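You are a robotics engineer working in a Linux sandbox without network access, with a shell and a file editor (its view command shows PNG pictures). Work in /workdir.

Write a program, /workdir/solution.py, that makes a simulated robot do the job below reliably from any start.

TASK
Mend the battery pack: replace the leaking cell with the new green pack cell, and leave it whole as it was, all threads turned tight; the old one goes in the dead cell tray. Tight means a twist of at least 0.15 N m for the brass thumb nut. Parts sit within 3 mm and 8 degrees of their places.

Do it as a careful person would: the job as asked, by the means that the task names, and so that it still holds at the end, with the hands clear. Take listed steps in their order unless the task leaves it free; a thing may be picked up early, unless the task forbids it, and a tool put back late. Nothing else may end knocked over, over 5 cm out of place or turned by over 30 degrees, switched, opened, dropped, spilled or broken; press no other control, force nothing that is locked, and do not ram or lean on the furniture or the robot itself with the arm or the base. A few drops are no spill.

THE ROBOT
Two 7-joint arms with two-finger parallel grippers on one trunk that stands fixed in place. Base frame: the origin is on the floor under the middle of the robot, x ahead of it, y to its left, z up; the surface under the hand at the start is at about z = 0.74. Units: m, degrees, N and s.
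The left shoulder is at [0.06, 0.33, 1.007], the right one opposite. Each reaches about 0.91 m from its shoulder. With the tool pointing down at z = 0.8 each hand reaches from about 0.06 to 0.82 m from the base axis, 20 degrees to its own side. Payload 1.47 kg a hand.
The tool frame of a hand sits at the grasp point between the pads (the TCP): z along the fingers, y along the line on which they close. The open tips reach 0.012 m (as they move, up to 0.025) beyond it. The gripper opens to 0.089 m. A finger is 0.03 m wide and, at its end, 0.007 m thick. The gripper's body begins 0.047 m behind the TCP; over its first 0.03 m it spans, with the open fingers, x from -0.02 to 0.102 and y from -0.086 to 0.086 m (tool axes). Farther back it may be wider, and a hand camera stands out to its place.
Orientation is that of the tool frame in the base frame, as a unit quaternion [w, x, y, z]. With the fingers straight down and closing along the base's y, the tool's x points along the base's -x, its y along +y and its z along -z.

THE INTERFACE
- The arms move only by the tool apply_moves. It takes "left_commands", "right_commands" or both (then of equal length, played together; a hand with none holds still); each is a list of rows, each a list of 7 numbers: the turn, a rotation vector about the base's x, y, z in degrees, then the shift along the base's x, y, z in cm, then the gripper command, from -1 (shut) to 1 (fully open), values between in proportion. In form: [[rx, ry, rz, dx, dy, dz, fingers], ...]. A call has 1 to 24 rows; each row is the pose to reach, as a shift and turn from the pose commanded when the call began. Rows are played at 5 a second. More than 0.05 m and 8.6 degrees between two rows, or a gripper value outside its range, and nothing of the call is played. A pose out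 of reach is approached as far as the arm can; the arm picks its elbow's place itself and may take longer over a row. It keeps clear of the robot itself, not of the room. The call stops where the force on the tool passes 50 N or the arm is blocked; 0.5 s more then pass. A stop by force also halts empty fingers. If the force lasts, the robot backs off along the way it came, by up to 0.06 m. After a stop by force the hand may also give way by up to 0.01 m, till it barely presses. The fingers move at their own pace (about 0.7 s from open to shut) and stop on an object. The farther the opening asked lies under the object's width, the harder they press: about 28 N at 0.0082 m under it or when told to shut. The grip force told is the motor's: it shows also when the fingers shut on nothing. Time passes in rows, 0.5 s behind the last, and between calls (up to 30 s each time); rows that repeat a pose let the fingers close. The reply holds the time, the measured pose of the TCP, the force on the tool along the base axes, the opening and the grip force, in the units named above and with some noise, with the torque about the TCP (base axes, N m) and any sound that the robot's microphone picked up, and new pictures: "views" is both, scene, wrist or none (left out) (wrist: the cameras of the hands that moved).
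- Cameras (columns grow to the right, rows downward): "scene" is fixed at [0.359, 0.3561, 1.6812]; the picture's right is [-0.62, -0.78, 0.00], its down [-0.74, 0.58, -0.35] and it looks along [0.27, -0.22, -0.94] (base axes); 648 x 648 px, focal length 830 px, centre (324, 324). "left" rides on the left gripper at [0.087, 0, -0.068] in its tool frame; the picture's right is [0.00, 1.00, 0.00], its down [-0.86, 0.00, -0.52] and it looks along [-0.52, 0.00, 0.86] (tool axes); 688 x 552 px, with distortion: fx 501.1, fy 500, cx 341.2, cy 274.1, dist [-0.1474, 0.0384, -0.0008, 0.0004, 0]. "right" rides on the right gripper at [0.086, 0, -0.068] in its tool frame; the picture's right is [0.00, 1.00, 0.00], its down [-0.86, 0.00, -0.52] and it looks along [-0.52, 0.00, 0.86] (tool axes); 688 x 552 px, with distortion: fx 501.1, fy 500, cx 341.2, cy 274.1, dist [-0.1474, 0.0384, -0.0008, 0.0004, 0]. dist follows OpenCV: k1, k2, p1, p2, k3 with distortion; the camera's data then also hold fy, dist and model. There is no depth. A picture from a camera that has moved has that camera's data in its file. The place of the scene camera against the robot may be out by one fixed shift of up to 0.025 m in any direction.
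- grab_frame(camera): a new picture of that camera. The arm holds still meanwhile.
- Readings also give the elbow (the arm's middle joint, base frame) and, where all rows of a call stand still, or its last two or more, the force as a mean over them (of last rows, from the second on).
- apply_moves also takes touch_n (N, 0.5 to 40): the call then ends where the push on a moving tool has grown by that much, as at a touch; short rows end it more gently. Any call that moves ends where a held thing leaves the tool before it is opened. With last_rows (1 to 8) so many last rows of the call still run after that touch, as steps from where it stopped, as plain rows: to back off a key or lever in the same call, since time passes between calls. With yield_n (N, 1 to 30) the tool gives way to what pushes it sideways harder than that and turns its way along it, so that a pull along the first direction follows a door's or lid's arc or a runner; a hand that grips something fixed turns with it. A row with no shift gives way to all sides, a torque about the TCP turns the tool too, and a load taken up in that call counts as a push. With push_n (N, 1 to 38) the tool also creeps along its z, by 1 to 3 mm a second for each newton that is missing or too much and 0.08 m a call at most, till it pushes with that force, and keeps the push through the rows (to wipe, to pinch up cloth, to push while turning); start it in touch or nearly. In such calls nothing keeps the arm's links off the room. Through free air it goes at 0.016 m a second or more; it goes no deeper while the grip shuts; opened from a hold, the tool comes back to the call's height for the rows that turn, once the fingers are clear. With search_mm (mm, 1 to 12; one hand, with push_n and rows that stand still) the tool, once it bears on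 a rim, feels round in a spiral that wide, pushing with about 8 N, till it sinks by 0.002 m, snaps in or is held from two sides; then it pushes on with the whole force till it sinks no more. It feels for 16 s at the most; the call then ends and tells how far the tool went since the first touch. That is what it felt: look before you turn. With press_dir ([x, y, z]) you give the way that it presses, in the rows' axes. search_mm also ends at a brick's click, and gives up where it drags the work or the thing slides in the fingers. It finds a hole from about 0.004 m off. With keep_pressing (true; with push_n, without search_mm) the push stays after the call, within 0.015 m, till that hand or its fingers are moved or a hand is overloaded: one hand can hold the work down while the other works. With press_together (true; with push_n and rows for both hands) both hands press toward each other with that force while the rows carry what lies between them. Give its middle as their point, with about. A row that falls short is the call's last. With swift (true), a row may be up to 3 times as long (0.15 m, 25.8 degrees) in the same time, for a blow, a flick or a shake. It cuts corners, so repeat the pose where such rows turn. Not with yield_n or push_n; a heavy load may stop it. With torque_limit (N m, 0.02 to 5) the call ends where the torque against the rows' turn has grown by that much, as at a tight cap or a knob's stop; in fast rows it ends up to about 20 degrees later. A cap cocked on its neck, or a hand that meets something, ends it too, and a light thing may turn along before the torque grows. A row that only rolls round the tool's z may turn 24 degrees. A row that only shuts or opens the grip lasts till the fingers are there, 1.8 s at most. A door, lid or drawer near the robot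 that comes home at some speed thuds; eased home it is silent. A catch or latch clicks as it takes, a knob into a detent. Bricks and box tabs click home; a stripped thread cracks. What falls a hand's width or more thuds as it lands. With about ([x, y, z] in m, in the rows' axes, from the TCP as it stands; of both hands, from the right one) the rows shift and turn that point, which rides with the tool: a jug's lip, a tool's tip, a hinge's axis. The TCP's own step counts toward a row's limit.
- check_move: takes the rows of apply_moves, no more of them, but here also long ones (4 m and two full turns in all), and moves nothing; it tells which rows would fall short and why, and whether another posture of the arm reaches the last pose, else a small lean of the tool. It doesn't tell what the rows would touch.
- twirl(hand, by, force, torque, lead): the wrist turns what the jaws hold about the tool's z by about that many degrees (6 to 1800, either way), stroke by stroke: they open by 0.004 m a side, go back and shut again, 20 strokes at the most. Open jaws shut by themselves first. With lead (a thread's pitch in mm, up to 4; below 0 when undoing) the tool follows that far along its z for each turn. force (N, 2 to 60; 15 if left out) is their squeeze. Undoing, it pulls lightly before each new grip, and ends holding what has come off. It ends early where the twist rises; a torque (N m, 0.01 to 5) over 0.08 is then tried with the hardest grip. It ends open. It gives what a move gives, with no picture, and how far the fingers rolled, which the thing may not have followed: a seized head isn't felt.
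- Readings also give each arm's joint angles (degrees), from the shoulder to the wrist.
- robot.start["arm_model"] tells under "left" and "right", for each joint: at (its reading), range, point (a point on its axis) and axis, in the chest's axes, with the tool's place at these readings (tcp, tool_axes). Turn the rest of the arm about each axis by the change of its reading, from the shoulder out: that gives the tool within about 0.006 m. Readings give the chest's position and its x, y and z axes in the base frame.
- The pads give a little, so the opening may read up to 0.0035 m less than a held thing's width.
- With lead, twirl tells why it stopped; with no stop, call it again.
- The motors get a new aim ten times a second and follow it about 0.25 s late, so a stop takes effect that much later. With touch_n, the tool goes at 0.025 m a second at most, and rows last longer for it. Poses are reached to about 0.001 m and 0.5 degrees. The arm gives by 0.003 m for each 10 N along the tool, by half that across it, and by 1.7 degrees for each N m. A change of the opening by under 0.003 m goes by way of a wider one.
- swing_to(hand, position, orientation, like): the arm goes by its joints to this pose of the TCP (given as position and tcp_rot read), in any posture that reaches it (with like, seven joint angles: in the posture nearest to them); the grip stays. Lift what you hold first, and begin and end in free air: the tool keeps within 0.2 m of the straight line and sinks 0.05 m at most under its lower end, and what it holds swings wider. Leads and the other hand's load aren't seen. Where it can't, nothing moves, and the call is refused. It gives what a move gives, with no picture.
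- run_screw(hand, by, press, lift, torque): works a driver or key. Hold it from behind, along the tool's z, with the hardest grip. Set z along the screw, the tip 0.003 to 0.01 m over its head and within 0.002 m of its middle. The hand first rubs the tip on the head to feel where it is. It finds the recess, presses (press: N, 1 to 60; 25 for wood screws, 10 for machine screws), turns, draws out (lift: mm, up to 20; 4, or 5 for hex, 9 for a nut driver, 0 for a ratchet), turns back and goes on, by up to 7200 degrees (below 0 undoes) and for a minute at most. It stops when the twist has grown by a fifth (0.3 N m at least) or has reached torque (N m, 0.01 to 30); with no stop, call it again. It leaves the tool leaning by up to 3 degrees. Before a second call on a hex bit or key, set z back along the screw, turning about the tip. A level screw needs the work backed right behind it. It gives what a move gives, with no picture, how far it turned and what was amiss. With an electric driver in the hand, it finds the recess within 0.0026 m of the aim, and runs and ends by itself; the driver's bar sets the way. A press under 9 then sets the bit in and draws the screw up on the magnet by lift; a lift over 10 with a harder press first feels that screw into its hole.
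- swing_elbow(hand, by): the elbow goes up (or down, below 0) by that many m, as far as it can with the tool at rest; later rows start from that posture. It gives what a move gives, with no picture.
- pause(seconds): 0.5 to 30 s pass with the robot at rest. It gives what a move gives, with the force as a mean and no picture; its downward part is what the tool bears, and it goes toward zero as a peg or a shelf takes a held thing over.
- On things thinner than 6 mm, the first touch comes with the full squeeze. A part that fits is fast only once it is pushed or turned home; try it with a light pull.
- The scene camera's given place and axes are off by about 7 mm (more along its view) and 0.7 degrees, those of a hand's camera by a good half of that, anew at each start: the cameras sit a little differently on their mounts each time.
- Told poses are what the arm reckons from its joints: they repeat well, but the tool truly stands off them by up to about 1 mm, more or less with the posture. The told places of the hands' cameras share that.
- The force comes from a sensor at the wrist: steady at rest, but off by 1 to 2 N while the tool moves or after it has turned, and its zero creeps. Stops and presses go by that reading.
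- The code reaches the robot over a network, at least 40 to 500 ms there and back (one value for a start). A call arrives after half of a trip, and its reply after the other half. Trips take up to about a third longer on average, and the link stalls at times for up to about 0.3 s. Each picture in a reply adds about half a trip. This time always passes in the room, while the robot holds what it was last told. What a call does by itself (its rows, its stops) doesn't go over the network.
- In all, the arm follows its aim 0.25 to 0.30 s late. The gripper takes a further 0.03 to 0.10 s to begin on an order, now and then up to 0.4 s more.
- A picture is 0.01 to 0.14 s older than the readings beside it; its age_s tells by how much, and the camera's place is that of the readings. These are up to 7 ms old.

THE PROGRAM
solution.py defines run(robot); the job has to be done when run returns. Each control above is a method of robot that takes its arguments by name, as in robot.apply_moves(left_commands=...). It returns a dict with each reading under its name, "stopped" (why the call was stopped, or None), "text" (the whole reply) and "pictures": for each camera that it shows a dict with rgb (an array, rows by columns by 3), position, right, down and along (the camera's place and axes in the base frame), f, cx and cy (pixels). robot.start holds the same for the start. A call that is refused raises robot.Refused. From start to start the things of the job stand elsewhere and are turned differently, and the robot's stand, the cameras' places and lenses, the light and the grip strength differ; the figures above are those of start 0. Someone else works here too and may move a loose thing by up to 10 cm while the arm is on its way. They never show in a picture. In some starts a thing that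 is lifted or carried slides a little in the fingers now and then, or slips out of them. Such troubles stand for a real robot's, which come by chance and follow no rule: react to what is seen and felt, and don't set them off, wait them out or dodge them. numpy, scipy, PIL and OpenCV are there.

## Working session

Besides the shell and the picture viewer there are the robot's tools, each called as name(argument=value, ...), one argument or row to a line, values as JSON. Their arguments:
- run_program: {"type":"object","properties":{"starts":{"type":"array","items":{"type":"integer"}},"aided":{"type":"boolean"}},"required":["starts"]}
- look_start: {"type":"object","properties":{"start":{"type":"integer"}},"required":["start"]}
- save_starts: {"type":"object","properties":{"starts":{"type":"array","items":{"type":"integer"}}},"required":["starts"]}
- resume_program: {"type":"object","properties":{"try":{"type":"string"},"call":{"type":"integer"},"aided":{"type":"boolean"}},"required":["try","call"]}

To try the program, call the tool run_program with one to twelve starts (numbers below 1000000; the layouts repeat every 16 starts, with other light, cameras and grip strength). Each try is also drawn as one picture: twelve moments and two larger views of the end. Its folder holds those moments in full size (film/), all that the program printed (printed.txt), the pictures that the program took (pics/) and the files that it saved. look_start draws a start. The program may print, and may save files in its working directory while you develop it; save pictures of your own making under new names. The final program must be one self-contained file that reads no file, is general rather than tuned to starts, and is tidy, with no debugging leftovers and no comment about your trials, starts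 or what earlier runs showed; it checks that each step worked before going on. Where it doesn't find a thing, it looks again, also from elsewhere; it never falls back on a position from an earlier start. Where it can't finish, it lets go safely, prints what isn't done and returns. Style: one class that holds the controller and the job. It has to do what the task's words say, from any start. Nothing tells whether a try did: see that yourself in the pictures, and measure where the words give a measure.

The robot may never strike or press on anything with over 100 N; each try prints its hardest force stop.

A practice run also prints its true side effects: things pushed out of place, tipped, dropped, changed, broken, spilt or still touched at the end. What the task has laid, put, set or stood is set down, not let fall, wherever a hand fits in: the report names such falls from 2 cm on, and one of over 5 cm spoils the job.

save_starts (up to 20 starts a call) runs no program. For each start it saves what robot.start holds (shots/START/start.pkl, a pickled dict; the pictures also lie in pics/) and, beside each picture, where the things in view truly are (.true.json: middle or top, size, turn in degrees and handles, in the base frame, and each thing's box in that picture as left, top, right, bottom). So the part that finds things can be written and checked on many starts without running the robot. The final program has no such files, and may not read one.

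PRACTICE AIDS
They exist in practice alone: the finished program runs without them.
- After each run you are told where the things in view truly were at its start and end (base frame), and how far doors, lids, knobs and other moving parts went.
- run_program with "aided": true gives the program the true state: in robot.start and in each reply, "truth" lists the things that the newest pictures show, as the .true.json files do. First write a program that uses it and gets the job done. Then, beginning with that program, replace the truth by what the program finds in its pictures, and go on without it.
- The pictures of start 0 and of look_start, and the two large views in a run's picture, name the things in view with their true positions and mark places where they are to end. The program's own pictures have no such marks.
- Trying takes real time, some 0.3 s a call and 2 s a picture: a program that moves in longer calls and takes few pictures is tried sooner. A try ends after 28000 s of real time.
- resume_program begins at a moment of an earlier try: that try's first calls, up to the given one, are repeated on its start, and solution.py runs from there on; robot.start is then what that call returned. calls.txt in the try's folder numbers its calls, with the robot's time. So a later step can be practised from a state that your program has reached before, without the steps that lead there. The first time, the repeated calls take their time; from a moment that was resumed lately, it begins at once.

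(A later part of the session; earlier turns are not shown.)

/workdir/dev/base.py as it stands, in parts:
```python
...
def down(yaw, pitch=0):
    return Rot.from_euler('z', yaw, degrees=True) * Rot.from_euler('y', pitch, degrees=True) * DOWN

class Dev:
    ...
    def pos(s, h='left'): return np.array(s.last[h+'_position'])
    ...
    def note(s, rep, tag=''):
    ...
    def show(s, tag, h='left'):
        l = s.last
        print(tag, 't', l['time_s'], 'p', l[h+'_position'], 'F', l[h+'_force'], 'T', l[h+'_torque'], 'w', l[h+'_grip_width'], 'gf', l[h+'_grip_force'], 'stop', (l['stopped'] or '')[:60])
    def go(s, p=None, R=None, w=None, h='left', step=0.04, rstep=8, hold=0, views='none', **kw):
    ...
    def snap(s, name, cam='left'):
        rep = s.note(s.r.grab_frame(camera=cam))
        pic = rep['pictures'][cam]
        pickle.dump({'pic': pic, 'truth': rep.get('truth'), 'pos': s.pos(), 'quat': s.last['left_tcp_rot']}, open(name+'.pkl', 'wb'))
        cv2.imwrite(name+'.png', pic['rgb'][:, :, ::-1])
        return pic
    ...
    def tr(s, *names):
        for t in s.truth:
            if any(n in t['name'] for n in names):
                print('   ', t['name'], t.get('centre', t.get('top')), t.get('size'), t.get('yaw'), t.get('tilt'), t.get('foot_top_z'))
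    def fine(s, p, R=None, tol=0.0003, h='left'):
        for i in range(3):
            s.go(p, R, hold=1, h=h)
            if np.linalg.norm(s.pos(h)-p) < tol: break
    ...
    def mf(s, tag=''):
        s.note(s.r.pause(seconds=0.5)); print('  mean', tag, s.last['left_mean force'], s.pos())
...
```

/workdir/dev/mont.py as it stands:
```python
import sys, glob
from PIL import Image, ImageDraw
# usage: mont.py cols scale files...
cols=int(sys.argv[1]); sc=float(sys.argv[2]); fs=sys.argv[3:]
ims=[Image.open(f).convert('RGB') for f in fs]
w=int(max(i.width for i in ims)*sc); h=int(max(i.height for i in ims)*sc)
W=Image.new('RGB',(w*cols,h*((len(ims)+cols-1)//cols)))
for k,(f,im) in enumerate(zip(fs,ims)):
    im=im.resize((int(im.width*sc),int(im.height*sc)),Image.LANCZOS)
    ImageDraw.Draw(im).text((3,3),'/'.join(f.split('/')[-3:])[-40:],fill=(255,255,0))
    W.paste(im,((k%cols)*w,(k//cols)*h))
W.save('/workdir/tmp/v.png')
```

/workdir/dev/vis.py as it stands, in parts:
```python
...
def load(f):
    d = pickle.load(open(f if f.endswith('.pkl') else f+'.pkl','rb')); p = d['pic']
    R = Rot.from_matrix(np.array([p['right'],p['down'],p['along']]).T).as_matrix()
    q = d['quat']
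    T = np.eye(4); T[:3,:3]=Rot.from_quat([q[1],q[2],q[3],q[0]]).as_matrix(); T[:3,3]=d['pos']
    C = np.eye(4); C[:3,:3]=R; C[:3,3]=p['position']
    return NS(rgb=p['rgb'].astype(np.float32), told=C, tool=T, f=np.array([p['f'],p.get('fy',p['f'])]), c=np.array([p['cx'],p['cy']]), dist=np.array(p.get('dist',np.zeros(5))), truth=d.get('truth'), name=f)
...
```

View /workdir/tmp/v.png

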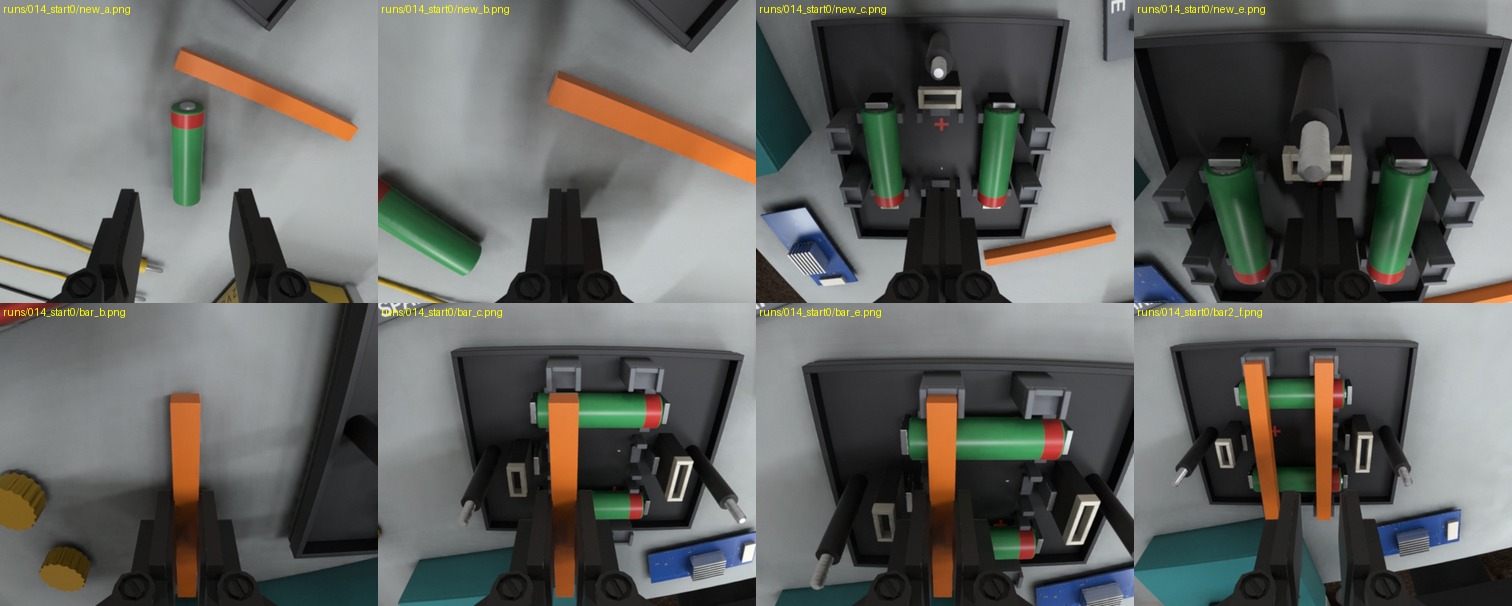

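```bash
cd /workdir; sed -n 270,290p runs/014_start0/calls.txt; ls runs/014_start0/film; grep -rn "STOP" runs/*/printed.txt | cut -c1-200; python - <<'E'
import pickle
for n in ('new_a','new_b'):
    d=pickle.load(open(f'/workdir/runs/014_start0/{n}.pkl','rb')); print(d['pos'], d['quat'], [t for t in d['truth'] if 'green' in t['name']])
E
```

```text
270 554.2 s apply_moves
271 554.3 s grab_frame
272 555.9 s apply_moves
273 557.6 s apply_moves
274 558.8 s apply_moves
275 559.8 s apply_moves
276 560.8 s apply_moves
277 560.9 s grab_frame
278 562.1 s apply_moves
279 563.1 s apply_moves
280 564.1 s apply_moves
281 565.4 s apply_moves
282 565.5 s grab_frame
283 566.7 s apply_moves
284 568.3 s apply_moves
285 569.3 s apply_moves
286 570.3 s apply_moves
287 571.3 s apply_moves
288 571.4 s grab_frame
289 572.4 s apply_moves
290 573.4 s apply_moves
00_494s.png
01_521s.png
02_521s.png
03_549s.png
04_549s.png
05_578s.png
06_578s.png
07_609s.png
08_609s.png
09_643s.png
10_643s.png
11_676s.png
runs/008_start0/printed.txt:14:STOP stopped in row 3 (left hand): the force on the tool passed its limit at 58 N (the readings are from after the stop); the commanded pose is now the measured one
runs/010_start0/printed.txt:36:STOP stopped in row 3 (left hand): the force on the tool passed its limit at 50 N (the readings are from after the stop); the commanded pose is now the measured one
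runs/014_start0/printed.txt:1:STOP stopped in row 3 (left hand): the force on the tool passed its limit at 50 N (the readings are from after the stop); the commanded pose is now the measured one
[0.5708 0.0241 0.8203] [0.002, 0.558, 0.83, -0.001] [{'name': 'green pack cell', 'centre': [0.503, 0.203, 0.761], 'size': [0.065, 0.018, 0.018], 'yaw': -104.0, 'tilt': 0, 'foot_top_z': [0.752, 0.77]}, {'name': 'green pack cell', 'centre': [0.57, 0.024, 0.749], 'size': [0.065, 0.018, 0.018], 'yaw': -68.0, 'tilt': 0, 'foot_top_z': [0.74, 0.758]}, {'name': 'green pack cell', 'centre': [0.567, 0.187, 0.761], 'size': [0.065, 0.018, 0.018], 'yaw': -104.0, 'tilt': 0, 'foot_top_z': [0.752, 0.771]}]
[0.57   0.024  0.7719] [0.002, 0.558, 0.83, -0.001] [{'name': 'green pack cell', 'centre': [0.503, 0.203, 0.761], 'size': [0.065, 0.018, 0.018], 'yaw': -104.0, 'tilt': 0, 'foot_top_z': [0.752, 0.77]}, {'name': 'green pack cell', 'centre': [0.507, -0.014, 0.749], 'size': [0.065, 0.018, 0.018], 'yaw': -24.0, 'tilt': 158, 'foot_top_z': [0.737, 0.761]}, {'name': 'green pack cell', 'centre': [0.567, 0.187, 0.761], 'size': [0.065, 0.018, 0.018], 'yaw': -104.0, 'tilt': 0, 'foot_top_z': [0.752, 0.771]}]
```

View /workdir/runs/014_start0/film.png

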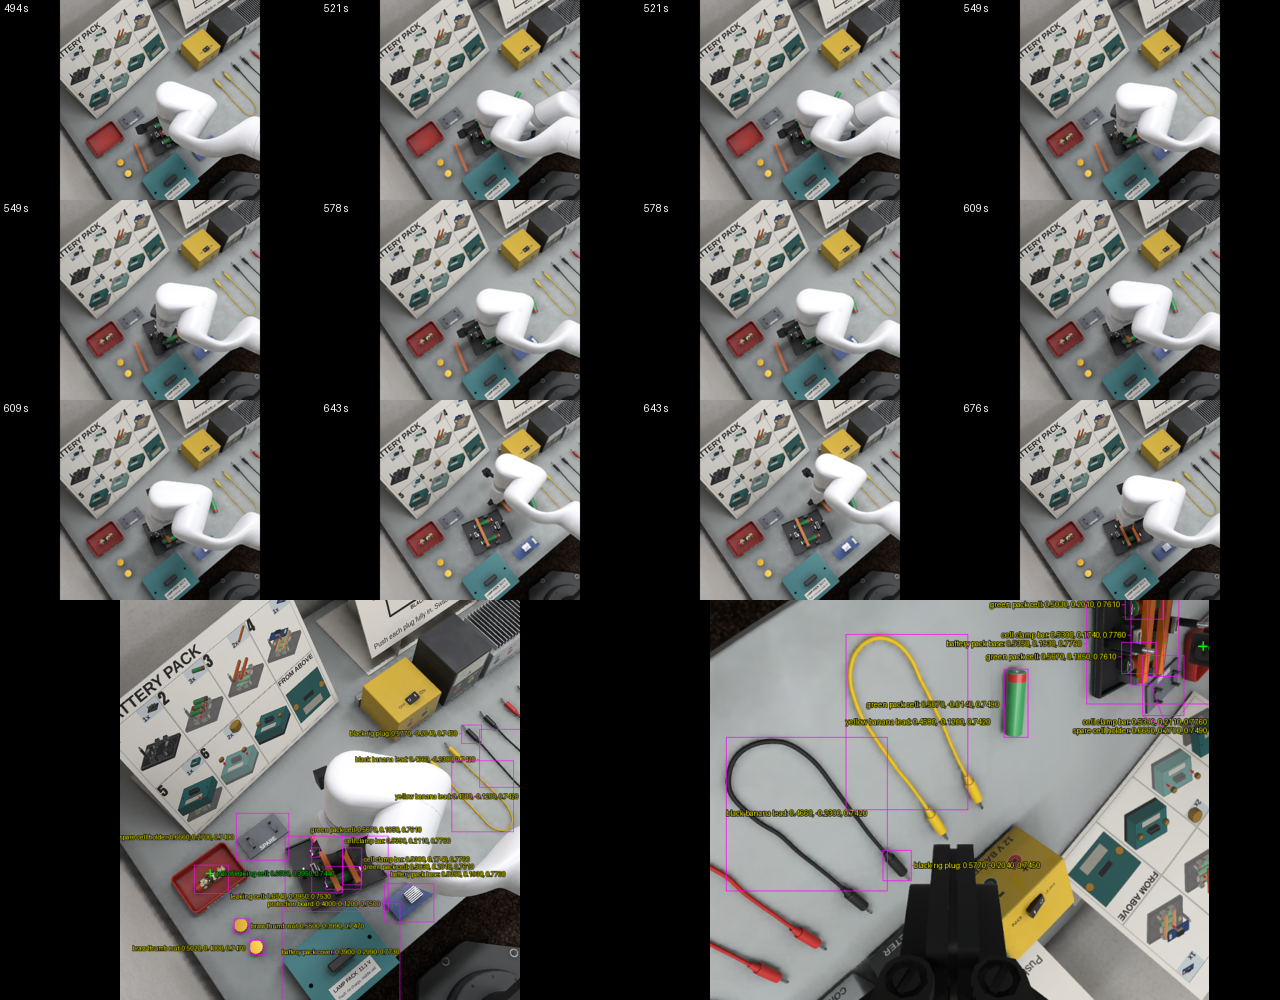

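```bash
cd /workdir; cat >> dev/base.py <<'E'
def shove(d, tag, f, n=10, **kw):
    g = d.g(d.grip['left']); t=d.last['time_s']
    rep = d.note(d.r.apply_moves(left_commands=[[0,0,0,0,0,0,g]]*n, push_n=f, **kw))
    print(tag, round(rep['time_s']-t,1), rep['left_position'], rep['left_force'], rep['left_torque'], rep['left_grip_width'], rep.get('heard'))
    return rep
def slow(d, p, tn=2, tag=None):
    d.go(p, step=0.004, touch_n=tn)
    if tag: d.show(tag)
E
cat dev/base.py > solution.py; cat >> solution.py <<'E'

def run(robot):
    d = Dev(robot); d.grip['left']=0.0888
    c = np.array([0.5356,0.1958,0]); Y=-104.0
    P = lambda x,y,z: c+Rot.from_euler('z',Y,degrees=True).apply([x,y,z])
    d.go(P(0,0,0.87), down(Y), w=0.04)
    d.go([0.57,0.024,0.87], down(-68)); d.fine([0.57,0.024,0.82])
    slow(d,[0.57,0.024,0.7715],tag='dn'); d.go(w=0,hold=1); d.show('grip'); d.snap('new_b')
    d.go([0.57,0.024,0.86],step=0.02); d.go(P(0,0,0.86), down(Y)); d.fine(P(0,0,0.83)); d.snap('new_c'); d.tr('green')
    slow(d,P(0,0,0.803)); d.fine(P(0,0,0.802)); d.snap('new_d'); d.tr('green')
    d.go(P(0,0,0.780),step=0.0015,touch_n=2); d.show('cell touch'); print(d.last['text'])
    print(shove(d,'cell',14)['text']); d.mf(); shove(d,'cell',20); d.mf(); d.snap('new_e'); d.tr('green','base')
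    d.go(w=0.0225, hold=1); d.show('open')
    slow(d,P(0,0,0.82),5,'up');d.go(P(0,0,0.85)); d.snap('new_f'); d.tr('green','base')
    for q,yaw,x in (([0.52,0.33],Y-90,-0.019),([0.601,0.075],-180,0.019)):
        d.go(q+[0.87], down(yaw), w=0.03); d.fine(q+[0.82])
        slow(d,q+[0.768]); d.go(w=0,hold=1); d.show('grip')
        d.go(q+[0.86],step=0.02); d.go(P(x,0,0.86),down(Y-90)); d.fine(P(x,0,0.83))
        slow(d,P(x,0,0.813)); d.fine(P(x,0,0.812))
        d.go(P(x,0,0.795),step=0.0015,touch_n=2); d.show('bar touch')
        shove(d,'bar',10); d.tr('bar','base')
        d.go(w=0.017, hold=1); d.show('open')
        slow(d,P(x,0,0.82),5,'up');d.go(P(x,0,0.86))
    q=[0.40,0.12]
    d.go(q+[0.87], down(-90), w=0.036); d.fine(q+[0.82]); d.snap('board_a')
    slow(d,q+[0.775],tag='dn'); d.go(w=0,hold=1); d.show('grip'); d.snap('board_b')
    d.go(q+[0.87],step=0.02); d.go(P(0,0,0.87),down(Y)); d.fine(P(0,0,0.85)); d.snap('board_c'); d.tr('board','base')
    slow(d,P(0,0,0.823),tag='dn'); d.fine(P(0,0,0.822)); d.snap('board_d'); d.tr('board','base')
    d.go(P(0,0,0.806),step=0.001,touch_n=2); d.show('board touch')
    shove(d,'board',12); d.tr('board','base');  shove(d,'board',20); d.snap('board_e'); d.tr('board','base')
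    d.go(w=0.034, hold=1); d.show('open')
    slow(d,P(0,0,0.83),5,'up');d.go(P(0,0,0.88)); d.snap('board_f'); d.tr('board','base','cover')
E
```

```text
(no output)
```

resume_program(
  try="012_start0",
  call=271,
  aided=true,
)

```text
start 0: the program ran to its end; ended at 684 s after 96 calls; force stops 0; side effects: none; picture: runs/015_start0/film.png
truly, at the start (base frame, m): battery pack base middle [0.539, 0.198, 0.776], turned -110.0 degrees; battery pack cover middle [0.539, 0.198, 0.789], turned -110.0 degrees; green pack cell middle [0.57, 0.024, 0.749], turned -68.0 degrees; brass thumb nut middle [0.56, 0.258, 0.809], turned -110.0 degrees; brass thumb nut middle [0.517, 0.138, 0.809], turned -110.0 degrees; dead cell tray top [0.656, 0.395, 0.744], turned 90.0 degrees; battery box switch middle [0.686, -0.119, 0.827], turned to -12.0 degrees (shut -12.0, open 12.0); yellow rig plug middle [0.569, -0.094, 0.745], turned 90.0 degrees; yellow banana lead middle [0.458, -0.12, 0.742]; yellow rig plug middle [0.569, -0.146, 0.745], turned 90.0 degrees; battery box middle [0.716, -0.12, 0.782], turned -90.0 degrees; black rig plug middle [0.577, -0.204, 0.745], turned 90.0 degrees; black banana lead middle [0.466, -0.23, 0.742]; black rig plug middle [0.577, -0.256, 0.745], turned 90.0 degrees; ammeter middle [0.716, -0.252, 0.802], turned -90.0 degrees; spare cell holder middle [0.666, 0.27, 0.749], turned -90.0 degrees
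truly, at the end (base frame, m): battery pack base middle [0.536, 0.198, 0.776], turned -104.0 degrees; battery pack cover middle [0.39, 0.299, 0.773], turned -90.0 degrees; green pack cell middle [0.504, 0.206, 0.761], turned -105.0 degrees; green pack cell middle [0.505, -0.008, 0.749], turned 15.0 degrees; green pack cell middle [0.568, 0.189, 0.761], turned -104.0 degrees; cell clamp bar middle [0.54, 0.216, 0.776], turned -104.0 degrees; cell clamp bar middle [0.531, 0.179, 0.777], turned -104.0 degrees; protection board middle [0.536, 0.195, 0.792], turned -104.0 degrees; brass thumb nut middle [0.502, 0.4, 0.747], turned -104.0 degrees; brass thumb nut middle [0.55, 0.399, 0.747], turned -100.0 degrees; leaking cell middle [0.654, 0.395, 0.753], turned -90.0 degrees; dead cell tray top [0.656, 0.395, 0.744], turned 90.0 degrees; spare cell holder middle [0.666, 0.27, 0.749], turned -90.0 degrees; black banana lead middle [0.466, -0.23, 0.742]; yellow banana lead middle [0.458, -0.12, 0.742]; black rig plug middle [0.577, -0.204, 0.745], turned 90.0 degrees
truly, parts that move: battery box switch turns from -12 (shut) to 12 (open) degrees: -12 at the start, -12 to -12 on the way, -12 at the end
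 0.01] w 0.01 gf 27.6 stop stopped in row 8 (left hand): the force on the tool changed 
bar 2.6 [0.5316, 0.1776, 0.8022] [-0.3, 0.1, 9.3] [0.07, 0.49, 0.03] 0.01 None
    battery pack base [0.536, 0.198, 0.776] [0.154, 0.128, 0.072] -104.0 0 [0.74, 0.812]
    cell clamp bar [0.54, 0.216, 0.776] [0.01, 0.113, 0.01] -104.0 0 [0.771, 0.781]
    cell clamp bar [0.531, 0.177, 0.779] [0.01, 0.113, 0.01] -104.0 0 [0.774, 0.785]
open t 648.0 p [0.5316, 0.1777, 0.8024] F [0.3, 0.1, 0.3] T [-0.02, 0.05, 0.01] w 0.0168 gf 0.1 stop 
up t 649.6 p [0.53, 0.1772, 0.8142] F [-0.1, -0.1, 0.0] T [0.02, -0.01, -0.01] w 0.0168 gf 0.0 stop 
dn t 660.1 p [0.4001, 0.1206, 0.7749] F [0.5, 0.1, -0.1] T [0.0, 0.08, -0.01] w 0.036 gf 0.1 stop 
grip t 661.3 p [0.4001, 0.1206, 0.7749] F [0.2, 0.3, 0.0] T [-0.03, 0.04, -0.01] w 0.022 gf 28.0 stop 
    battery pack base [0.536, 0.198, 0.776] [0.154, 0.128, 0.072] -104.0 0 [0.74, 0.812]
    protection board [0.535, 0.195, 0.825] [0.098, 0.044, 0.02] -104.0 0 [0.815, 0.836]
dn t 669.5 p [0.5357, 0.196, 0.8233] F [-0.2, 0.1, -0.3] T [-0.01, -0.02, 0.01] w 0.022 gf 28.0 stop 
    battery pack base [0.536, 0.198, 0.776] [0.154, 0.128, 0.072] -104.0 0 [0.74, 0.812]
    protection board [0.536, 0.195, 0.798] [0.098, 0.044, 0.02] -104.0 0 [0.788, 0.808]
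board touch t 674.8 p [0.5353, 0.1954, 0.8161] F [0.3, 0.2, 0.0] T [-0.04, 0.04, 0.01] w 0.022 gf 27.2 stop stopped in row 8 (left hand): the force on the tool changed 
board 2.6 [0.5361, 0.1953, 0.8159] [-1.8, -0.8, 11.9] [-0.04, 0.18, 0.01] 0.022 None
    battery pack base [0.536, 0.198, 0.776] [0.154, 0.128, 0.072] -104.0 0 [0.74, 0.812]
    protection board [0.536, 0.194, 0.792] [0.098, 0.044, 0.02] -104.0 0 [0.781, 0.802]
board 2.6 [0.5366, 0.1954, 0.8158] [-3.4, 0.4, 20.0] [-0.06, 0.25, -0.03] 0.022 None
    battery pack base [0.536, 0.198, 0.776] [0.154, 0.128, 0.072] -104.0 0 [0.74, 0.812]
    protection board [0.537, 0.194, 0.792] [0.098, 0.044, 0.02] -104.0 0 [0.781, 0.802]
open t 681.7 p [0.5366, 0.1953, 0.816] F [-0.1, -0.4, 0.2] T [0.05, 0.0, 0.0] w 0.034 gf 0.1 stop 
up t 682.7 p [0.5356, 0.1961, 0.8135] F [0.1, 0.3, 0.6] T [0.0, -0.02, 0.0] w 0.034 gf 0.0 stop stopped in row 2 (left hand): the force on the tool changed 
    battery pack base [0.536, 0.198, 0.776] [0.154, 0.128, 0.072] -104.0 0 [0.74, 0.812]
    battery pack cover [0.39, 0.299, 0.773] [0.154, 0.128, 0.066] -90.0 0 [0.74, 0.806]
    protection board [0.536, 0.195, 0.792] [0.098, 0.044, 0.02] -104.0 0 [0.781, 0.802]
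```

```bash
cd /workdir; cut -c1-330 runs/015_start0/printed.txt | grep -v -e tray -e holder -e leaking -e '^right' -e chest| head -90; sed -n 272,295p runs/015_start0/calls.txt | tr '\n' ';'; python dev/mont.py 4 0.55 runs/015_start0/{new_b,new_c,board_a,board_b,board_c,board_d,board_e,board_f}.png
```

```text
dn t 563.6 p [0.5699, 0.0238, 0.7714] F [0.2, 0.3, 0.3] T [-0.05, 0.03, 0.0] w 0.0404 gf 0.0 stop 
grip t 565.0 p [0.5699, 0.0239, 0.7714] F [0.2, 0.4, 0.0] T [-0.06, 0.02, 0.0] w 0.0 gf 20.7 stop 
    green pack cell [0.503, 0.203, 0.761] [0.065, 0.018, 0.018] -104.0 0 [0.752, 0.77]
    green pack cell [0.505, -0.008, 0.749] [0.065, 0.018, 0.018] 15.0 177 [0.74, 0.759]
    green pack cell [0.567, 0.187, 0.761] [0.065, 0.018, 0.018] -104.0 0 [0.752, 0.771]
    green pack cell [0.503, 0.203, 0.761] [0.065, 0.018, 0.018] -104.0 0 [0.752, 0.77]
    green pack cell [0.505, -0.008, 0.749] [0.065, 0.018, 0.018] 15.0 177 [0.74, 0.759]
    green pack cell [0.567, 0.187, 0.761] [0.065, 0.018, 0.018] -104.0 0 [0.752, 0.771]
cell touch t 580.1 p [0.5349, 0.1953, 0.7805] F [-0.1, 0.3, 0.0] T [-0.03, -0.01, 0.01] w 0.0 gf 20.4 stop 
time_s: 580.1
left_position: [0.5349, 0.1953, 0.7805]
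left_tcp_rot: [-0.002, 0.788, 0.616, 0.0]
left_force: [-0.1, 0.3, 0.0]
left_torque: [-0.03, -0.01, 0.01]
left_grip_width: 0.0
left_grip_force: 20.4
left_joint angles: [-95.6, -95.9, 83.9, 116.3, 92.4, 98.1, 44.6]
left_elbow: [0.14, 0.044, 0.983]
left joints allow a turn about the tool's z of: [220.0, -130.0]
stops so far: 1, the hardest at 50 N
cell 2.6 [0.5349, 0.1957, 0.7721] [-5.9, 0.3, 14.6] [0.0, 0.16, 0.0] 0.0 None
time_s: 582.7
left_position: [0.5349, 0.1957, 0.7721]
left_tcp_rot: [-0.001, 0.788, 0.616, 0.001]
left_force: [-5.9, 0.3, 14.6]
left_mean force: [-4.91, 0.2, 11.83]
left_torque: [0.0, 0.16, 0.0]
left_grip_width: 0.0
left_grip_force: 21.8
left_joint angles: [-95.4, -96.1, 85.1, 116.4, 93.1, 97.0, 44.7]
left_elbow: [0.1388, 0.0439, 0.9811]
left joints allow a turn about the tool's z of: [220.0, -130.0]
stops so far: 1, the hardest at 50 N
  mean  [-6.04, 0.27, 14.5] [0.5349 0.1957 0.7721]
cell 2.6 [0.5349, 0.1957, 0.7721] [-8.2, 0.3, 19.8] [0.02, 0.19, 0.01] 0.0 None
  mean  [-8.12, 0.44, 19.77] [0.5349 0.1957 0.7721]
    battery pack base [0.535, 0.195, 0.776] [0.154, 0.128, 0.072] -104.0 0 [0.74, 0.812]
    green pack cell [0.503, 0.203, 0.761] [0.065, 0.018, 0.018] -104.0 0 [0.752, 0.77]
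    green pack cell [0.505, -0.008, 0.749] [0.065, 0.018, 0.018] 15.0 177 [0.74, 0.759]
    green pack cell [0.567, 0.187, 0.761] [0.065, 0.018, 0.018] -104.0 0 [0.752, 0.77]
open t 589.2 p [0.5348, 0.1952, 0.7733] F [0.0, -0.2, 2.5] T [-0.03, 0.0, 0.01] w 0.0224 gf 0.1 stop 
up t 590.2 p [0.5351, 0.1951, 0.773] F [0.3, 0.0, 0.7] T [0.02, 0.01, 0.03] w 0.0224 gf 0.1 stop stopped in row 2 (left hand): the force on the tool changed 
    battery pack base [0.534, 0.196, 0.776] [0.154, 0.128, 0.072] -104.0 0 [0.74, 0.812]
    green pack cell [0.502, 0.204, 0.761] [0.065, 0.018, 0.018] -104.0 22 [0.749, 0.773]
    green pack cell [0.505, -0.008, 0.749] [0.065, 0.018, 0.018] 15.0 177 [0.74, 0.759]
    green pack cell [0.566, 0.188, 0.761] [0.065, 0.018, 0.018] -104.0 13 [0.75, 0.772]
grip t 602.0 p [0.5199, 0.3299, 0.7677] F [0.0, 0.0, 0.1] T [0.0, 0.0, 0.02] w 0.01 gf 27.9 stop 
bar touch t 614.8 p [0.5394, 0.2146, 0.801] F [-1.0, 0.1, 0.1] T [-0.01, 0.05, -0.01] w 0.01 gf 27.6 stop stopped in row 10 (left hand): the force on the tool changed
SOUND ['heard: snap'] ['heard']
bar 2.5 [0.5398, 0.2147, 0.7983] [-6.4, 0.4, 9.4] [0.04, 0.21, -0.05] 0.01 snap
    battery pack base [0.535, 0.196, 0.776] [0.154, 0.128, 0.072] -104.0 0 [0.74, 0.812]
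    cell clamp bar [0.54, 0.214, 0.776] [0.01, 0.113, 0.01] -104.0 0 [0.77, 0.781]
    cell clamp bar [0.601, 0.075, 0.745] [0.01, 0.113, 0.01] -90.0 0 [0.74, 0.75]
open t 618.9 p [0.5398, 0.2148, 0.7983] F [0.1, -0.1, 0.5] T [0.01, 0.01, 0.01] w 0.0168 gf 0.1 stop 
up t 620.7 p [0.5403, 0.2141, 0.8148] F [-0.2, 0.1, -0.3] T [0.0, -0.04, -0.02] w 0.0168 gf 0.1 stop 
grip t 631.0 p [0.6011, 0.0749, 0.7678] F [0.0, 0.0, 0.2] T [-0.01, -0.01, -0.01] w 0.01 gf 27.9 stop 
bar touch t 643.8 p [0.5309, 0.1774, 0.8032] F [0.2, 0.4, 0.7] T [-0.04, 0.05, 0.01] w 0.01 gf 27.6 stop stopped in row 8 (left hand): the force on the tool changed 
bar 2.6 [0.5316, 0.1776, 0.8022] [-0.3, 0.1, 9.3] [0.07, 0.49, 0.03] 0.01 None
    battery pack base [0.536, 0.198, 0.776] [0.154, 0.128, 0.072] -104.0 0 [0.74, 0.812]
    cell clamp bar [0.54, 0.216, 0.776] [0.01, 0.113, 0.01] -104.0 0 [0.771, 0.781]
    cell clamp bar [0.531, 0.177, 0.779] [0.01, 0.113, 0.01] -104.0 0 [0.774, 0.785]
open t 648.0 p [0.5316, 0.1777, 0.8024] F [0.3, 0.1, 0.3] T [-0.02, 0.05, 0.01] w 0.0168 gf 0.1 stop 
up t 649.6 p [0.53, 0.1772, 0.8142] F [-0.1, -0.1, 0.0] T [0.02, -0.01, -0.01] w 0.0168 gf 0.0 stop 
dn t 660.1 p [0.4001, 0.1206, 0.7749] F [0.5, 0.1, -0.1] T [0.0, 0.08, -0.01] w 0.036 gf 0.1 stop 
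grip t 661.3 p [0.4001, 0.1206, 0.7749] F [0.2, 0.3, 0.0] T [-0.03, 0.04, -0.01] w 0.022 gf 28.0 stop 
    battery pack base [0.536, 0.198, 0.776] [0.154, 0.128, 0.072] -104.0 0 [0.74, 0.812]
    protection board [0.535, 0.195, 0.825] [0.098, 0.044, 0.02] -104.0 0 [0.815, 0.836]
dn t 669.5 p [0.5357, 0.196, 0.8233] F [-0.2, 0.1, -0.3] T [-0.01, -0.02, 0.01] w 0.022 gf 28.0 stop 
    battery pack base [0.536, 0.198, 0.776] [0.154, 0.128, 0.072] -104.0 0 [0.74, 0.812]
    protection board [0.536, 0.195, 0.798] [0.098, 0.044, 0.02] -104.0 0 [0.788, 0.808]
board touch t 674.8 p [0.5353, 0.1954, 0.8161] F [0.3, 0.2, 0.0] T [-0.04, 0.04, 0.01] w 0.022 gf 27.2 stop stopped in row 8 (left hand): the force on the tool changed 
board 2.6 [0.5361, 0.1953, 0.8159] [-1.8, -0.8, 11.9] [-0.04, 0.18, 0.01] 0.022 None
    battery pack base [0.536, 0.198, 0.776] [0.154, 0.128, 0.072] -104.0 0 [0.74, 0.812]
    protection board [0.536, 0.194, 0.792] [0.098, 0.044, 0.02] -104.0 0 [0.781, 0.802]
board 2.6 [0.5366, 0.1954, 0.8158] [-3.4, 0.4, 20.0] [-0.06, 0.25, -0.03] 0.022 None
    battery pack base [0.536, 0.198, 0.776] [0.154, 0.128, 0.072] -104.0 0 [0.74, 0.812]
    protection board [0.537, 0.194, 0.792] [0.098, 0.044, 0.02] -104.0 0 [0.781, 0.802]
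open t 681.7 p [0.5366, 0.1953, 0.816] F [-0.1, -0.4, 0.2] T [0.05, 0.0, 0.0] w 0.034 gf 0.1 stop 
up t 682.7 p [0.5356, 0.1961, 0.8135] F [0.1, 0.3, 0.6] T [0.0, -0.02, 0.0] w 0.034 gf 0.0 stop stopped in row 2 (left hand): the force on the tool changed 
    battery pack base [0.536, 0.198, 0.776] [0.154, 0.128, 0.072] -104.0 0 [0.74, 0.812]
    battery pack cover [0.39, 0.299, 0.773] [0.154, 0.128, 0.066] -90.0 0 [0.74, 0.806]
    protection board [0.536, 0.195, 0.792] [0.098, 0.044, 0.02] -104.0 0 [0.781, 0.802]
272 555.9 s apply_moves;273 557.4 s apply_moves;274 558.6 s apply_moves;275 559.6 s apply_moves;276 560.6 s apply_moves;277 563.6 s apply_moves;278 565.0 s apply_moves;279 565.0 s grab_frame;280 566.6 s apply_moves;281 568.4 s apply_moves;282 569.4 s apply_moves;283 570.4 s apply_moves;284 571.3 s apply_moves;285 571.4 s grab_frame;286 573.4 s apply_moves;287 574.4 s apply_moves;288 575.4 s apply_moves;289 576.4 s apply_moves;290 576.4 s grab_frame;291 580.1 s apply_moves;292 582.7 s apply_moves;293 583.7 s pause;294 586.3 s apply_moves;295 587.4 s pause;
```

View /workdir/tmp/v.png

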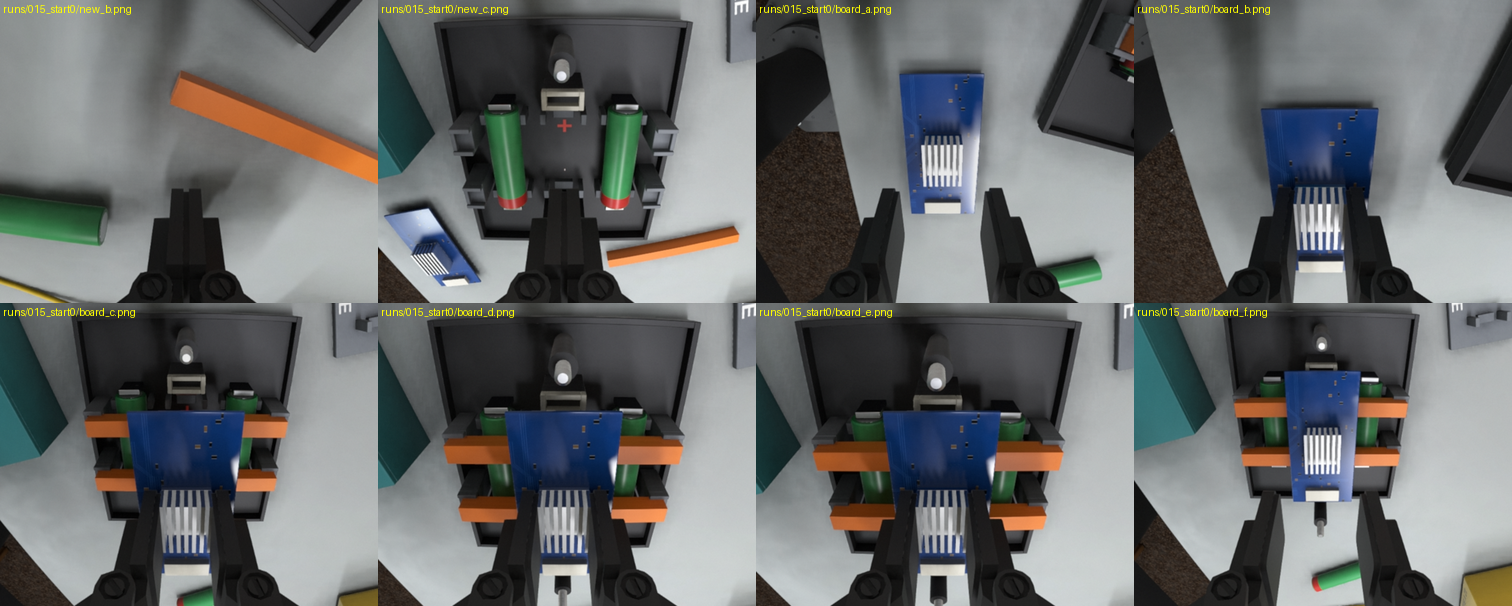

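```bash
cd /workdir; cat >> dev/base.py <<'E'
def where(d, name, near=None):
    T=[t for t in d.truth if t['name']==name and 'centre' in t]
    if near is not None: T.sort(key=lambda t: np.linalg.norm(np.array(t['centre'][:len(near)])-near))
    return np.array(T[0]['centre']), T[0]['yaw']
def seat(d, tag, zend, f):
    p=d.pos(); t=d.last['time_s']
    d.go([p[0],p[1],zend], step=0.001, touch_n=f); print(tag, round(d.last['time_s']-t,1), d.last['left_position'], d.last['left_force'], d.last['left_torque'], d.last['left_grip_width'], (d.last['stopped'] or '')[:170])
E
cat dev/base.py > solution.py; cat >> solution.py <<'E'

def run(robot):
    d = Dev(robot); d.grip['left']=0.0888
    c = np.array([0.5356,0.1958,0]); Y=-104.0
    P = lambda x,y,z: c+Rot.from_euler('z',Y,degrees=True).apply([x,y,z])
    d.go(P(0,0,0.87), down(Y), w=0.04)
    d.go([0.57,0.024,0.87], down(-68)); d.fine([0.57,0.024,0.82])
    for i,z in enumerate([0.81,0.80,0.79,0.78,0.7715]):
        slow(d,[0.57,0.024,z]); d.snap(f'st{i}'); print(z, d.last['time_s'], d.last['left_force'], where(d,'green pack cell',[0.57,0.0]))
    for k in range(3):
        q,a=where(d,'green pack cell',[0.57,0.0])
        if np.linalg.norm(q[:2]-d.pos()[:2])>0.004:
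            slow(d,d.pos()+[0,0,0.05]); d.snap('again'); q,a=where(d,'green pack cell',[0.57,0.0])
            if a>-15: a-=180; print('flipped grip')
            d.fine([q[0],q[1],0.82],down(a)); slow(d,[q[0],q[1],0.7715])
        d.go(w=0,hold=1); d.show('grip'); d.snap('new_b')
        if d.last['left_grip_width']>0.015: break
        d.go(w=0.04,hold=1)
    else: return
    d.go(d.pos()+[0,0,0.09],step=0.02); d.snap('new_up'); d.tr('green')
E
```

```text
(no output)
```

resume_program(
  try="012_start0",
  call=271,
  aided=true,
)

```text
start 0: the program ran to its end; ended at 582 s after 25 calls; force stops 0; side effects: pack cell1 is still touched; picture: runs/016_start0/film.png
truly, at the start (base frame, m): battery pack base middle [0.539, 0.198, 0.776], turned -110.0 degrees; battery pack cover middle [0.539, 0.198, 0.789], turned -110.0 degrees; green pack cell middle [0.57, 0.024, 0.749], turned -68.0 degrees; brass thumb nut middle [0.56, 0.258, 0.809], turned -110.0 degrees; brass thumb nut middle [0.517, 0.138, 0.809], turned -110.0 degrees; dead cell tray top [0.656, 0.395, 0.744], turned 90.0 degrees; battery box switch middle [0.686, -0.119, 0.827], turned to -12.0 degrees (shut -12.0, open 12.0); yellow rig plug middle [0.569, -0.094, 0.745], turned 90.0 degrees; yellow banana lead middle [0.458, -0.12, 0.742]; yellow rig plug middle [0.569, -0.146, 0.745], turned 90.0 degrees; battery box middle [0.716, -0.12, 0.782], turned -90.0 degrees; black rig plug middle [0.577, -0.204, 0.745], turned 90.0 degrees; black banana lead middle [0.466, -0.23, 0.742]; black rig plug middle [0.577, -0.256, 0.745], turned 90.0 degrees; ammeter middle [0.716, -0.252, 0.802], turned -90.0 degrees; spare cell holder middle [0.666, 0.27, 0.749], turned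 -90.0 degrees
truly, at the end (base frame, m): battery pack base middle [0.535, 0.195, 0.776], turned -104.0 degrees; battery pack cover middle [0.39, 0.299, 0.773], turned -90.0 degrees; green pack cell middle [0.503, 0.203, 0.761], turned -104.0 degrees; green pack cell middle [0.505, -0.009, 0.839], turned 15.0 degrees; green pack cell middle [0.567, 0.187, 0.761], turned -104.0 degrees; cell clamp bar middle [0.52, 0.33, 0.745], turned -104.0 degrees; cell clamp bar middle [0.601, 0.075, 0.745], turned -90.0 degrees; protection board middle [0.4, 0.12, 0.75], turned -90.0 degrees; brass thumb nut middle [0.502, 0.4, 0.747], turned -104.0 degrees; brass thumb nut middle [0.55, 0.399, 0.747], turned -100.0 degrees; leaking cell middle [0.654, 0.395, 0.753], turned -90.0 degrees; dead cell tray top [0.656, 0.395, 0.744], turned 90.0 degrees; yellow rig plug middle [0.569, -0.094, 0.745], turned 90.0 degrees; yellow banana lead middle [0.458, -0.12, 0.742]; yellow rig plug middle [0.569, -0.146, 0.745], turned 90.0 degrees; battery box switch middle [0.686, -0.119, 0.827], turned to -12.0 degrees (shut -12.0, open 12.0)
truly, parts that move: battery box switch turns from -12 (shut) to 12 (open) degrees: -12 at the start, -12 to -12 on the way, -12 at the end
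0.81 561.8 [-0.2, 0.0, -0.1] (array([ 0.505, -0.008,  0.749]), 15.0)
0.8 563.3 [0.5, 0.1, -0.1] (array([ 0.505, -0.008,  0.749]), 15.0)
0.79 564.6 [-0.3, -0.1, 0.0] (array([ 0.505, -0.008,  0.749]), 15.0)
0.78 565.9 [-0.1, -0.3, 0.4] (array([ 0.505, -0.008,  0.749]), 15.0)
0.7715 567.0 [0.1, 0.2, 0.3] (array([ 0.505, -0.008,  0.749]), 15.0)
flipped grip
grip t 580.5 p [0.5046, -0.0087, 0.7715] F [-0.4, 0.4, 0.2] T [-0.02, -0.05, -0.01] w 0.0184 gf 28.0 stop 
    green pack cell [0.503, 0.203, 0.761] [0.065, 0.018, 0.018] -104.0 0 [0.752, 0.77]
    green pack cell [0.505, -0.009, 0.839] [0.065, 0.018, 0.018] 15.0 175 [0.829, 0.849]
    green pack cell [0.567, 0.187, 0.761] [0.065, 0.018, 0.018] -104.0 0 [0.752, 0.771]
```

```bash
cd /workdir; python dev/mont.py 4 0.55 runs/016_start0/{st0,st1,st2,st3,st4,again,new_b,new_up}.png; tail -2 runs/016_start0/calls.txt
```

```text
295 582.2 s apply_moves
296 582.2 s grab_frame
```

View /workdir/tmp/v.png

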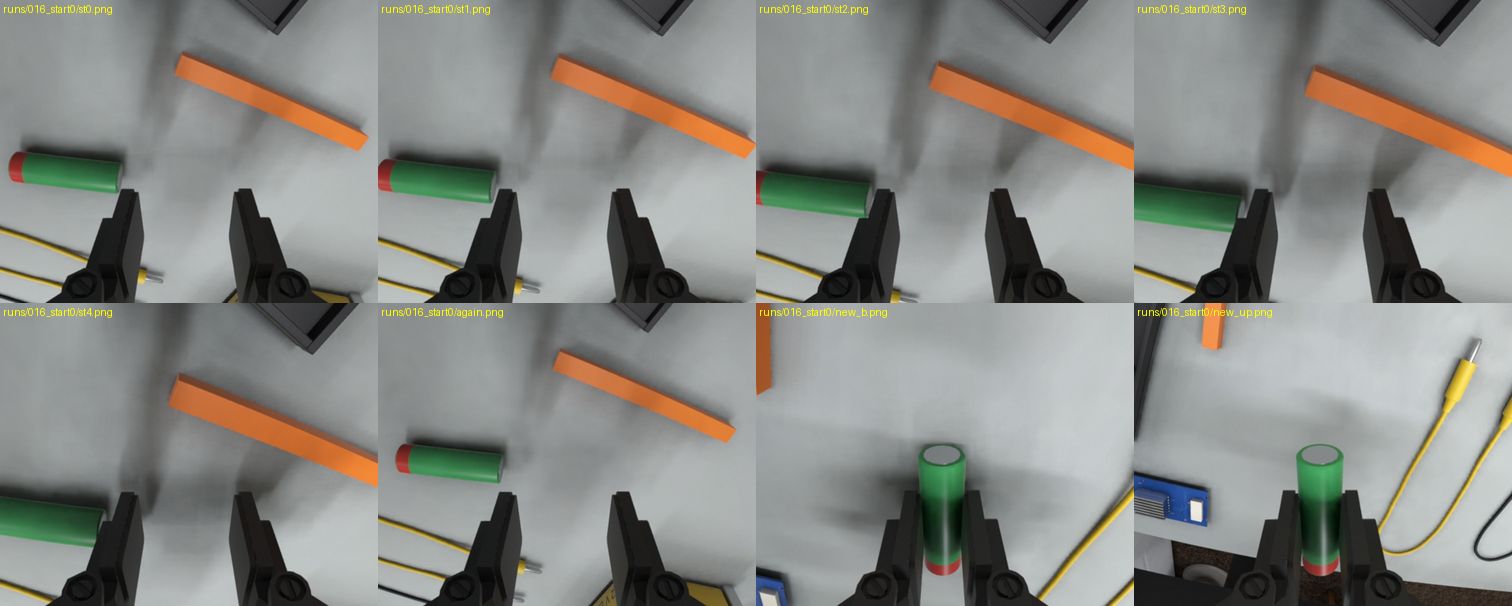

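```bash
cd /workdir; cat dev/base.py > solution.py; cat >> solution.py <<'E'

def run(robot):
    d = Dev(robot); d.grip['left']=0
    def P(x,y,z): 
        return np.array([d.c[0],d.c[1],0])+Rot.from_euler('z',d.Y,degrees=True).apply([x,y,z])
    def upd(n):
        d.snap(n); d.c,d.Y=where(d,'battery pack base'); print('base',d.c,d.Y); d.c=d.c+[0.0004,0.0005,0]
    d.c=np.array([0.5356,0.1958,0]); d.Y=-104.0
    d.go(P(0,0,0.86), down(d.Y-180)); d.fine(P(0,0,0.83)); upd('new_c'); d.tr('green')
    slow(d,P(0,0,0.803)); d.fine(P(0,0,0.802)); d.snap('new_d'); d.tr('green')
    d.go(P(0,0,0.780),step=0.0015,touch_n=2); d.show('cell touch')
    seat(d,'cell',0.77,6); seat(d,'cell',0.77,14); d.mf(); d.snap('new_e'); d.tr('green','base')
    d.go(w=0.0225, hold=1); d.show('open')
    slow(d,P(0,0,0.82),5,'up');d.go(P(0,0,0.85)); upd('new_f'); d.tr('green','base')
    d.go(R=down(-194))
    def pick(name,q,da,w,z):
        d.go(list(q)+[0.87], w=w); 
        for k in range(3):
            d.snap('pick'); q,a=where(d,name,q[:2]); a+=da
            while a>-15: a-=180 if 'bar' in name else 360
            d.fine([q[0],q[1],0.83],down(a)); slow(d,[q[0],q[1],z]); d.go(w=0,hold=1); d.show('grip')
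            if d.last['left_grip_width']>0.005: break
            d.go(w=w,hold=1); slow(d,[q[0],q[1],0.86])
        d.go([q[0],q[1],0.87],step=0.02)
    for q,x in (([0.52,0.33],-0.019),([0.601,0.075],0.019)):
        pick('cell clamp bar',q,-90,0.03,0.768)
        d.go(P(x,0,0.86),down(d.Y-90)); upd('bar_c'); d.fine(P(x,0,0.83))
        slow(d,P(x,0,0.813)); d.fine(P(x,0,0.812))
        d.go(P(x,0,0.795),step=0.0015,touch_n=2); d.show('bar touch')
        seat(d,'bar',0.785,12); d.snap('bar_e'); d.tr('bar','base')
        d.go(w=0.017, hold=1); d.show('open')
        slow(d,P(x,0,0.82),5,'up');d.go(P(x,0,0.86))
    pick('protection board',[0.40,0.12],0,0.036,0.775)
    d.go(P(0,0,0.87),down(d.Y)); upd('board_c'); d.fine(P(0,0,0.85)); d.tr('board','base')
    slow(d,P(0,0,0.823),tag='dn'); d.fine(P(0,0,0.822)); d.snap('board_d'); d.tr('board','base')
    d.go(P(0,0,0.806),step=0.001,touch_n=2); d.show('board touch')
    seat(d,'board',0.795,16); d.snap('board_e'); d.tr('board','base')
    d.go(w=0.034, hold=1); d.show('open')
    slow(d,P(0,0,0.83),5,'up');d.go(P(0,0,0.88)); d.snap('board_f'); d.tr('board','base','cover')
E
```

```text
(no output)
```

resume_program(
  try="016_start0",
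  call=295,
  aided=true,
)

```text
start 0: the program ran to its end; ended at 700 s after 87 calls; force stops 0; side effects: none; picture: runs/017_start0/film.png
truly, at the start (base frame, m): battery pack base middle [0.539, 0.198, 0.776], turned -110.0 degrees; battery pack cover middle [0.539, 0.198, 0.789], turned -110.0 degrees; green pack cell middle [0.57, 0.024, 0.749], turned -68.0 degrees; brass thumb nut middle [0.56, 0.258, 0.809], turned -110.0 degrees; brass thumb nut middle [0.517, 0.138, 0.809], turned -110.0 degrees; dead cell tray top [0.656, 0.395, 0.744], turned 90.0 degrees; battery box switch middle [0.686, -0.119, 0.827], turned to -12.0 degrees (shut -12.0, open 12.0); yellow rig plug middle [0.569, -0.094, 0.745], turned 90.0 degrees; yellow banana lead middle [0.458, -0.12, 0.742]; yellow rig plug middle [0.569, -0.146, 0.745], turned 90.0 degrees; battery box middle [0.716, -0.12, 0.782], turned -90.0 degrees; black rig plug middle [0.577, -0.204, 0.745], turned 90.0 degrees; black banana lead middle [0.466, -0.23, 0.742]; black rig plug middle [0.577, -0.256, 0.745], turned 90.0 degrees; ammeter middle [0.716, -0.252, 0.802], turned -90.0 degrees; spare cell holder middle [0.666, 0.27, 0.749], turned -90.0 degrees
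truly, at the end (base frame, m): battery pack base middle [0.535, 0.195, 0.776], turned -104.0 degrees; battery pack cover middle [0.39, 0.299, 0.773], turned -90.0 degrees; green pack cell middle [0.503, 0.203, 0.761], turned -104.0 degrees; green pack cell middle [0.535, 0.195, 0.761], turned -104.0 degrees; green pack cell middle [0.567, 0.187, 0.761], turned -104.0 degrees; cell clamp bar middle [0.54, 0.213, 0.776], turned -104.0 degrees; cell clamp bar middle [0.531, 0.177, 0.776], turned -104.0 degrees; protection board middle [0.535, 0.195, 0.787], turned -104.0 degrees; brass thumb nut middle [0.502, 0.4, 0.747], turned -104.0 degrees; brass thumb nut middle [0.55, 0.399, 0.747], turned -100.0 degrees; leaking cell middle [0.654, 0.395, 0.753], turned -90.0 degrees; dead cell tray top [0.656, 0.395, 0.744], turned 90.0 degrees; spare cell holder middle [0.666, 0.27, 0.749], turned -90.0 degrees; black banana lead middle [0.466, -0.23, 0.742]; yellow banana lead middle [0.458, -0.12, 0.742]; black rig plug middle [0.577, -0.204, 0.745], turned 90.0 degrees
truly, parts that move: battery box switch turns from -12 (shut) to 12 (open) degrees: -12 at the start, -12 to -12 on the way, -12 at the end
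0.04, 0.04, 0.01] w 0.01 gf 27.4 stop stopped in row 10 (left hand): the force on the tool changed
SOUND ['heard: snap'] ['heard']
bar 2.6 [0.5307, 0.1774, 0.7991] [0.1, 0.0, 0.6] [0.03, 0.05, 0.0] 0.01 stopped in row 10 (left hand): the force on the tool changed by as much as was asked; the commanded pose now lies on the row's line, as far along as the tool got
    battery pack base [0.535, 0.195, 0.776] [0.154, 0.128, 0.072] -104.0 0 [0.74, 0.812]
    cell clamp bar [0.54, 0.213, 0.776] [0.01, 0.113, 0.01] -104.0 0 [0.771, 0.781]
    cell clamp bar [0.531, 0.177, 0.776] [0.01, 0.113, 0.01] -104.0 0 [0.771, 0.781]
open t 666.3 p [0.5308, 0.1774, 0.7991] F [0.0, 0.2, -0.2] T [-0.02, -0.01, -0.02] w 0.0168 gf 0.0 stop 
up t 668.0 p [0.531, 0.1768, 0.8198] F [-0.4, -0.1, -0.1] T [0.02, -0.05, 0.01] w 0.0168 gf 0.1 stop 
grip t 681.0 p [0.4004, 0.12, 0.7748] F [0.0, -0.2, -0.1] T [0.04, -0.01, 0.0] w 0.022 gf 27.8 stop 
base [0.535 0.195 0.776] -104.0
    battery pack base [0.535, 0.195, 0.776] [0.154, 0.128, 0.072] -104.0 0 [0.74, 0.812]
    protection board [0.536, 0.195, 0.826] [0.098, 0.044, 0.02] -104.0 0 [0.815, 0.836]
dn t 689.1 p [0.5356, 0.1956, 0.8228] F [0.1, -0.1, -0.2] T [0.02, 0.02, 0.02] w 0.022 gf 27.5 stop 
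    battery pack base [0.535, 0.195, 0.776] [0.154, 0.128, 0.072] -104.0 0 [0.74, 0.812]
    protection board [0.536, 0.195, 0.798] [0.098, 0.044, 0.02] -104.0 0 [0.787, 0.808]
board touch t 692.9 p [0.535, 0.1956, 0.8136] F [-0.1, -0.2, -0.8] T [0.03, 0.05, -0.02] w 0.022 gf 27.4 stop stopped in row 11 (left hand): the force on the tool changed
SOUND ['heard: snap'] ['heard']
board 3.3 [0.5352, 0.1953, 0.811] [-0.3, -0.2, 1.3] [0.02, 0.04, 0.0] 0.022 stopped in row 13 (left hand): the force on the tool changed by as much as was asked; the commanded pose now lies on the row's line, as far along as the tool got
    battery pack base [0.535, 0.195, 0.776] [0.154, 0.128, 0.072] -104.0 0 [0.74, 0.812]
    protection board [0.535, 0.195, 0.787] [0.098, 0.044, 0.02] -104.0 0 [0.776, 0.797]
open t 697.5 p [0.5352, 0.1954, 0.811] F [-0.2, 0.2, 0.1] T [-0.03, -0.03, 0.0] w 0.034 gf 0.0 stop 
up t 699.1 p [0.5353, 0.1955, 0.8301] F [0.2, 0.2, 0.2] T [-0.03, 0.03, 0.0] w 0.034 gf 0.0 stop 
    battery pack base [0.535, 0.195, 0.776] [0.154, 0.128, 0.072] -104.0 0 [0.74, 0.812]
    battery pack cover [0.39, 0.299, 0.773] [0.154, 0.128, 0.066] -90.0 0 [0.74, 0.806]
    protection board [0.535, 0.195, 0.787] [0.098, 0.044, 0.02] -104.0 0 [0.776, 0.797]
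```

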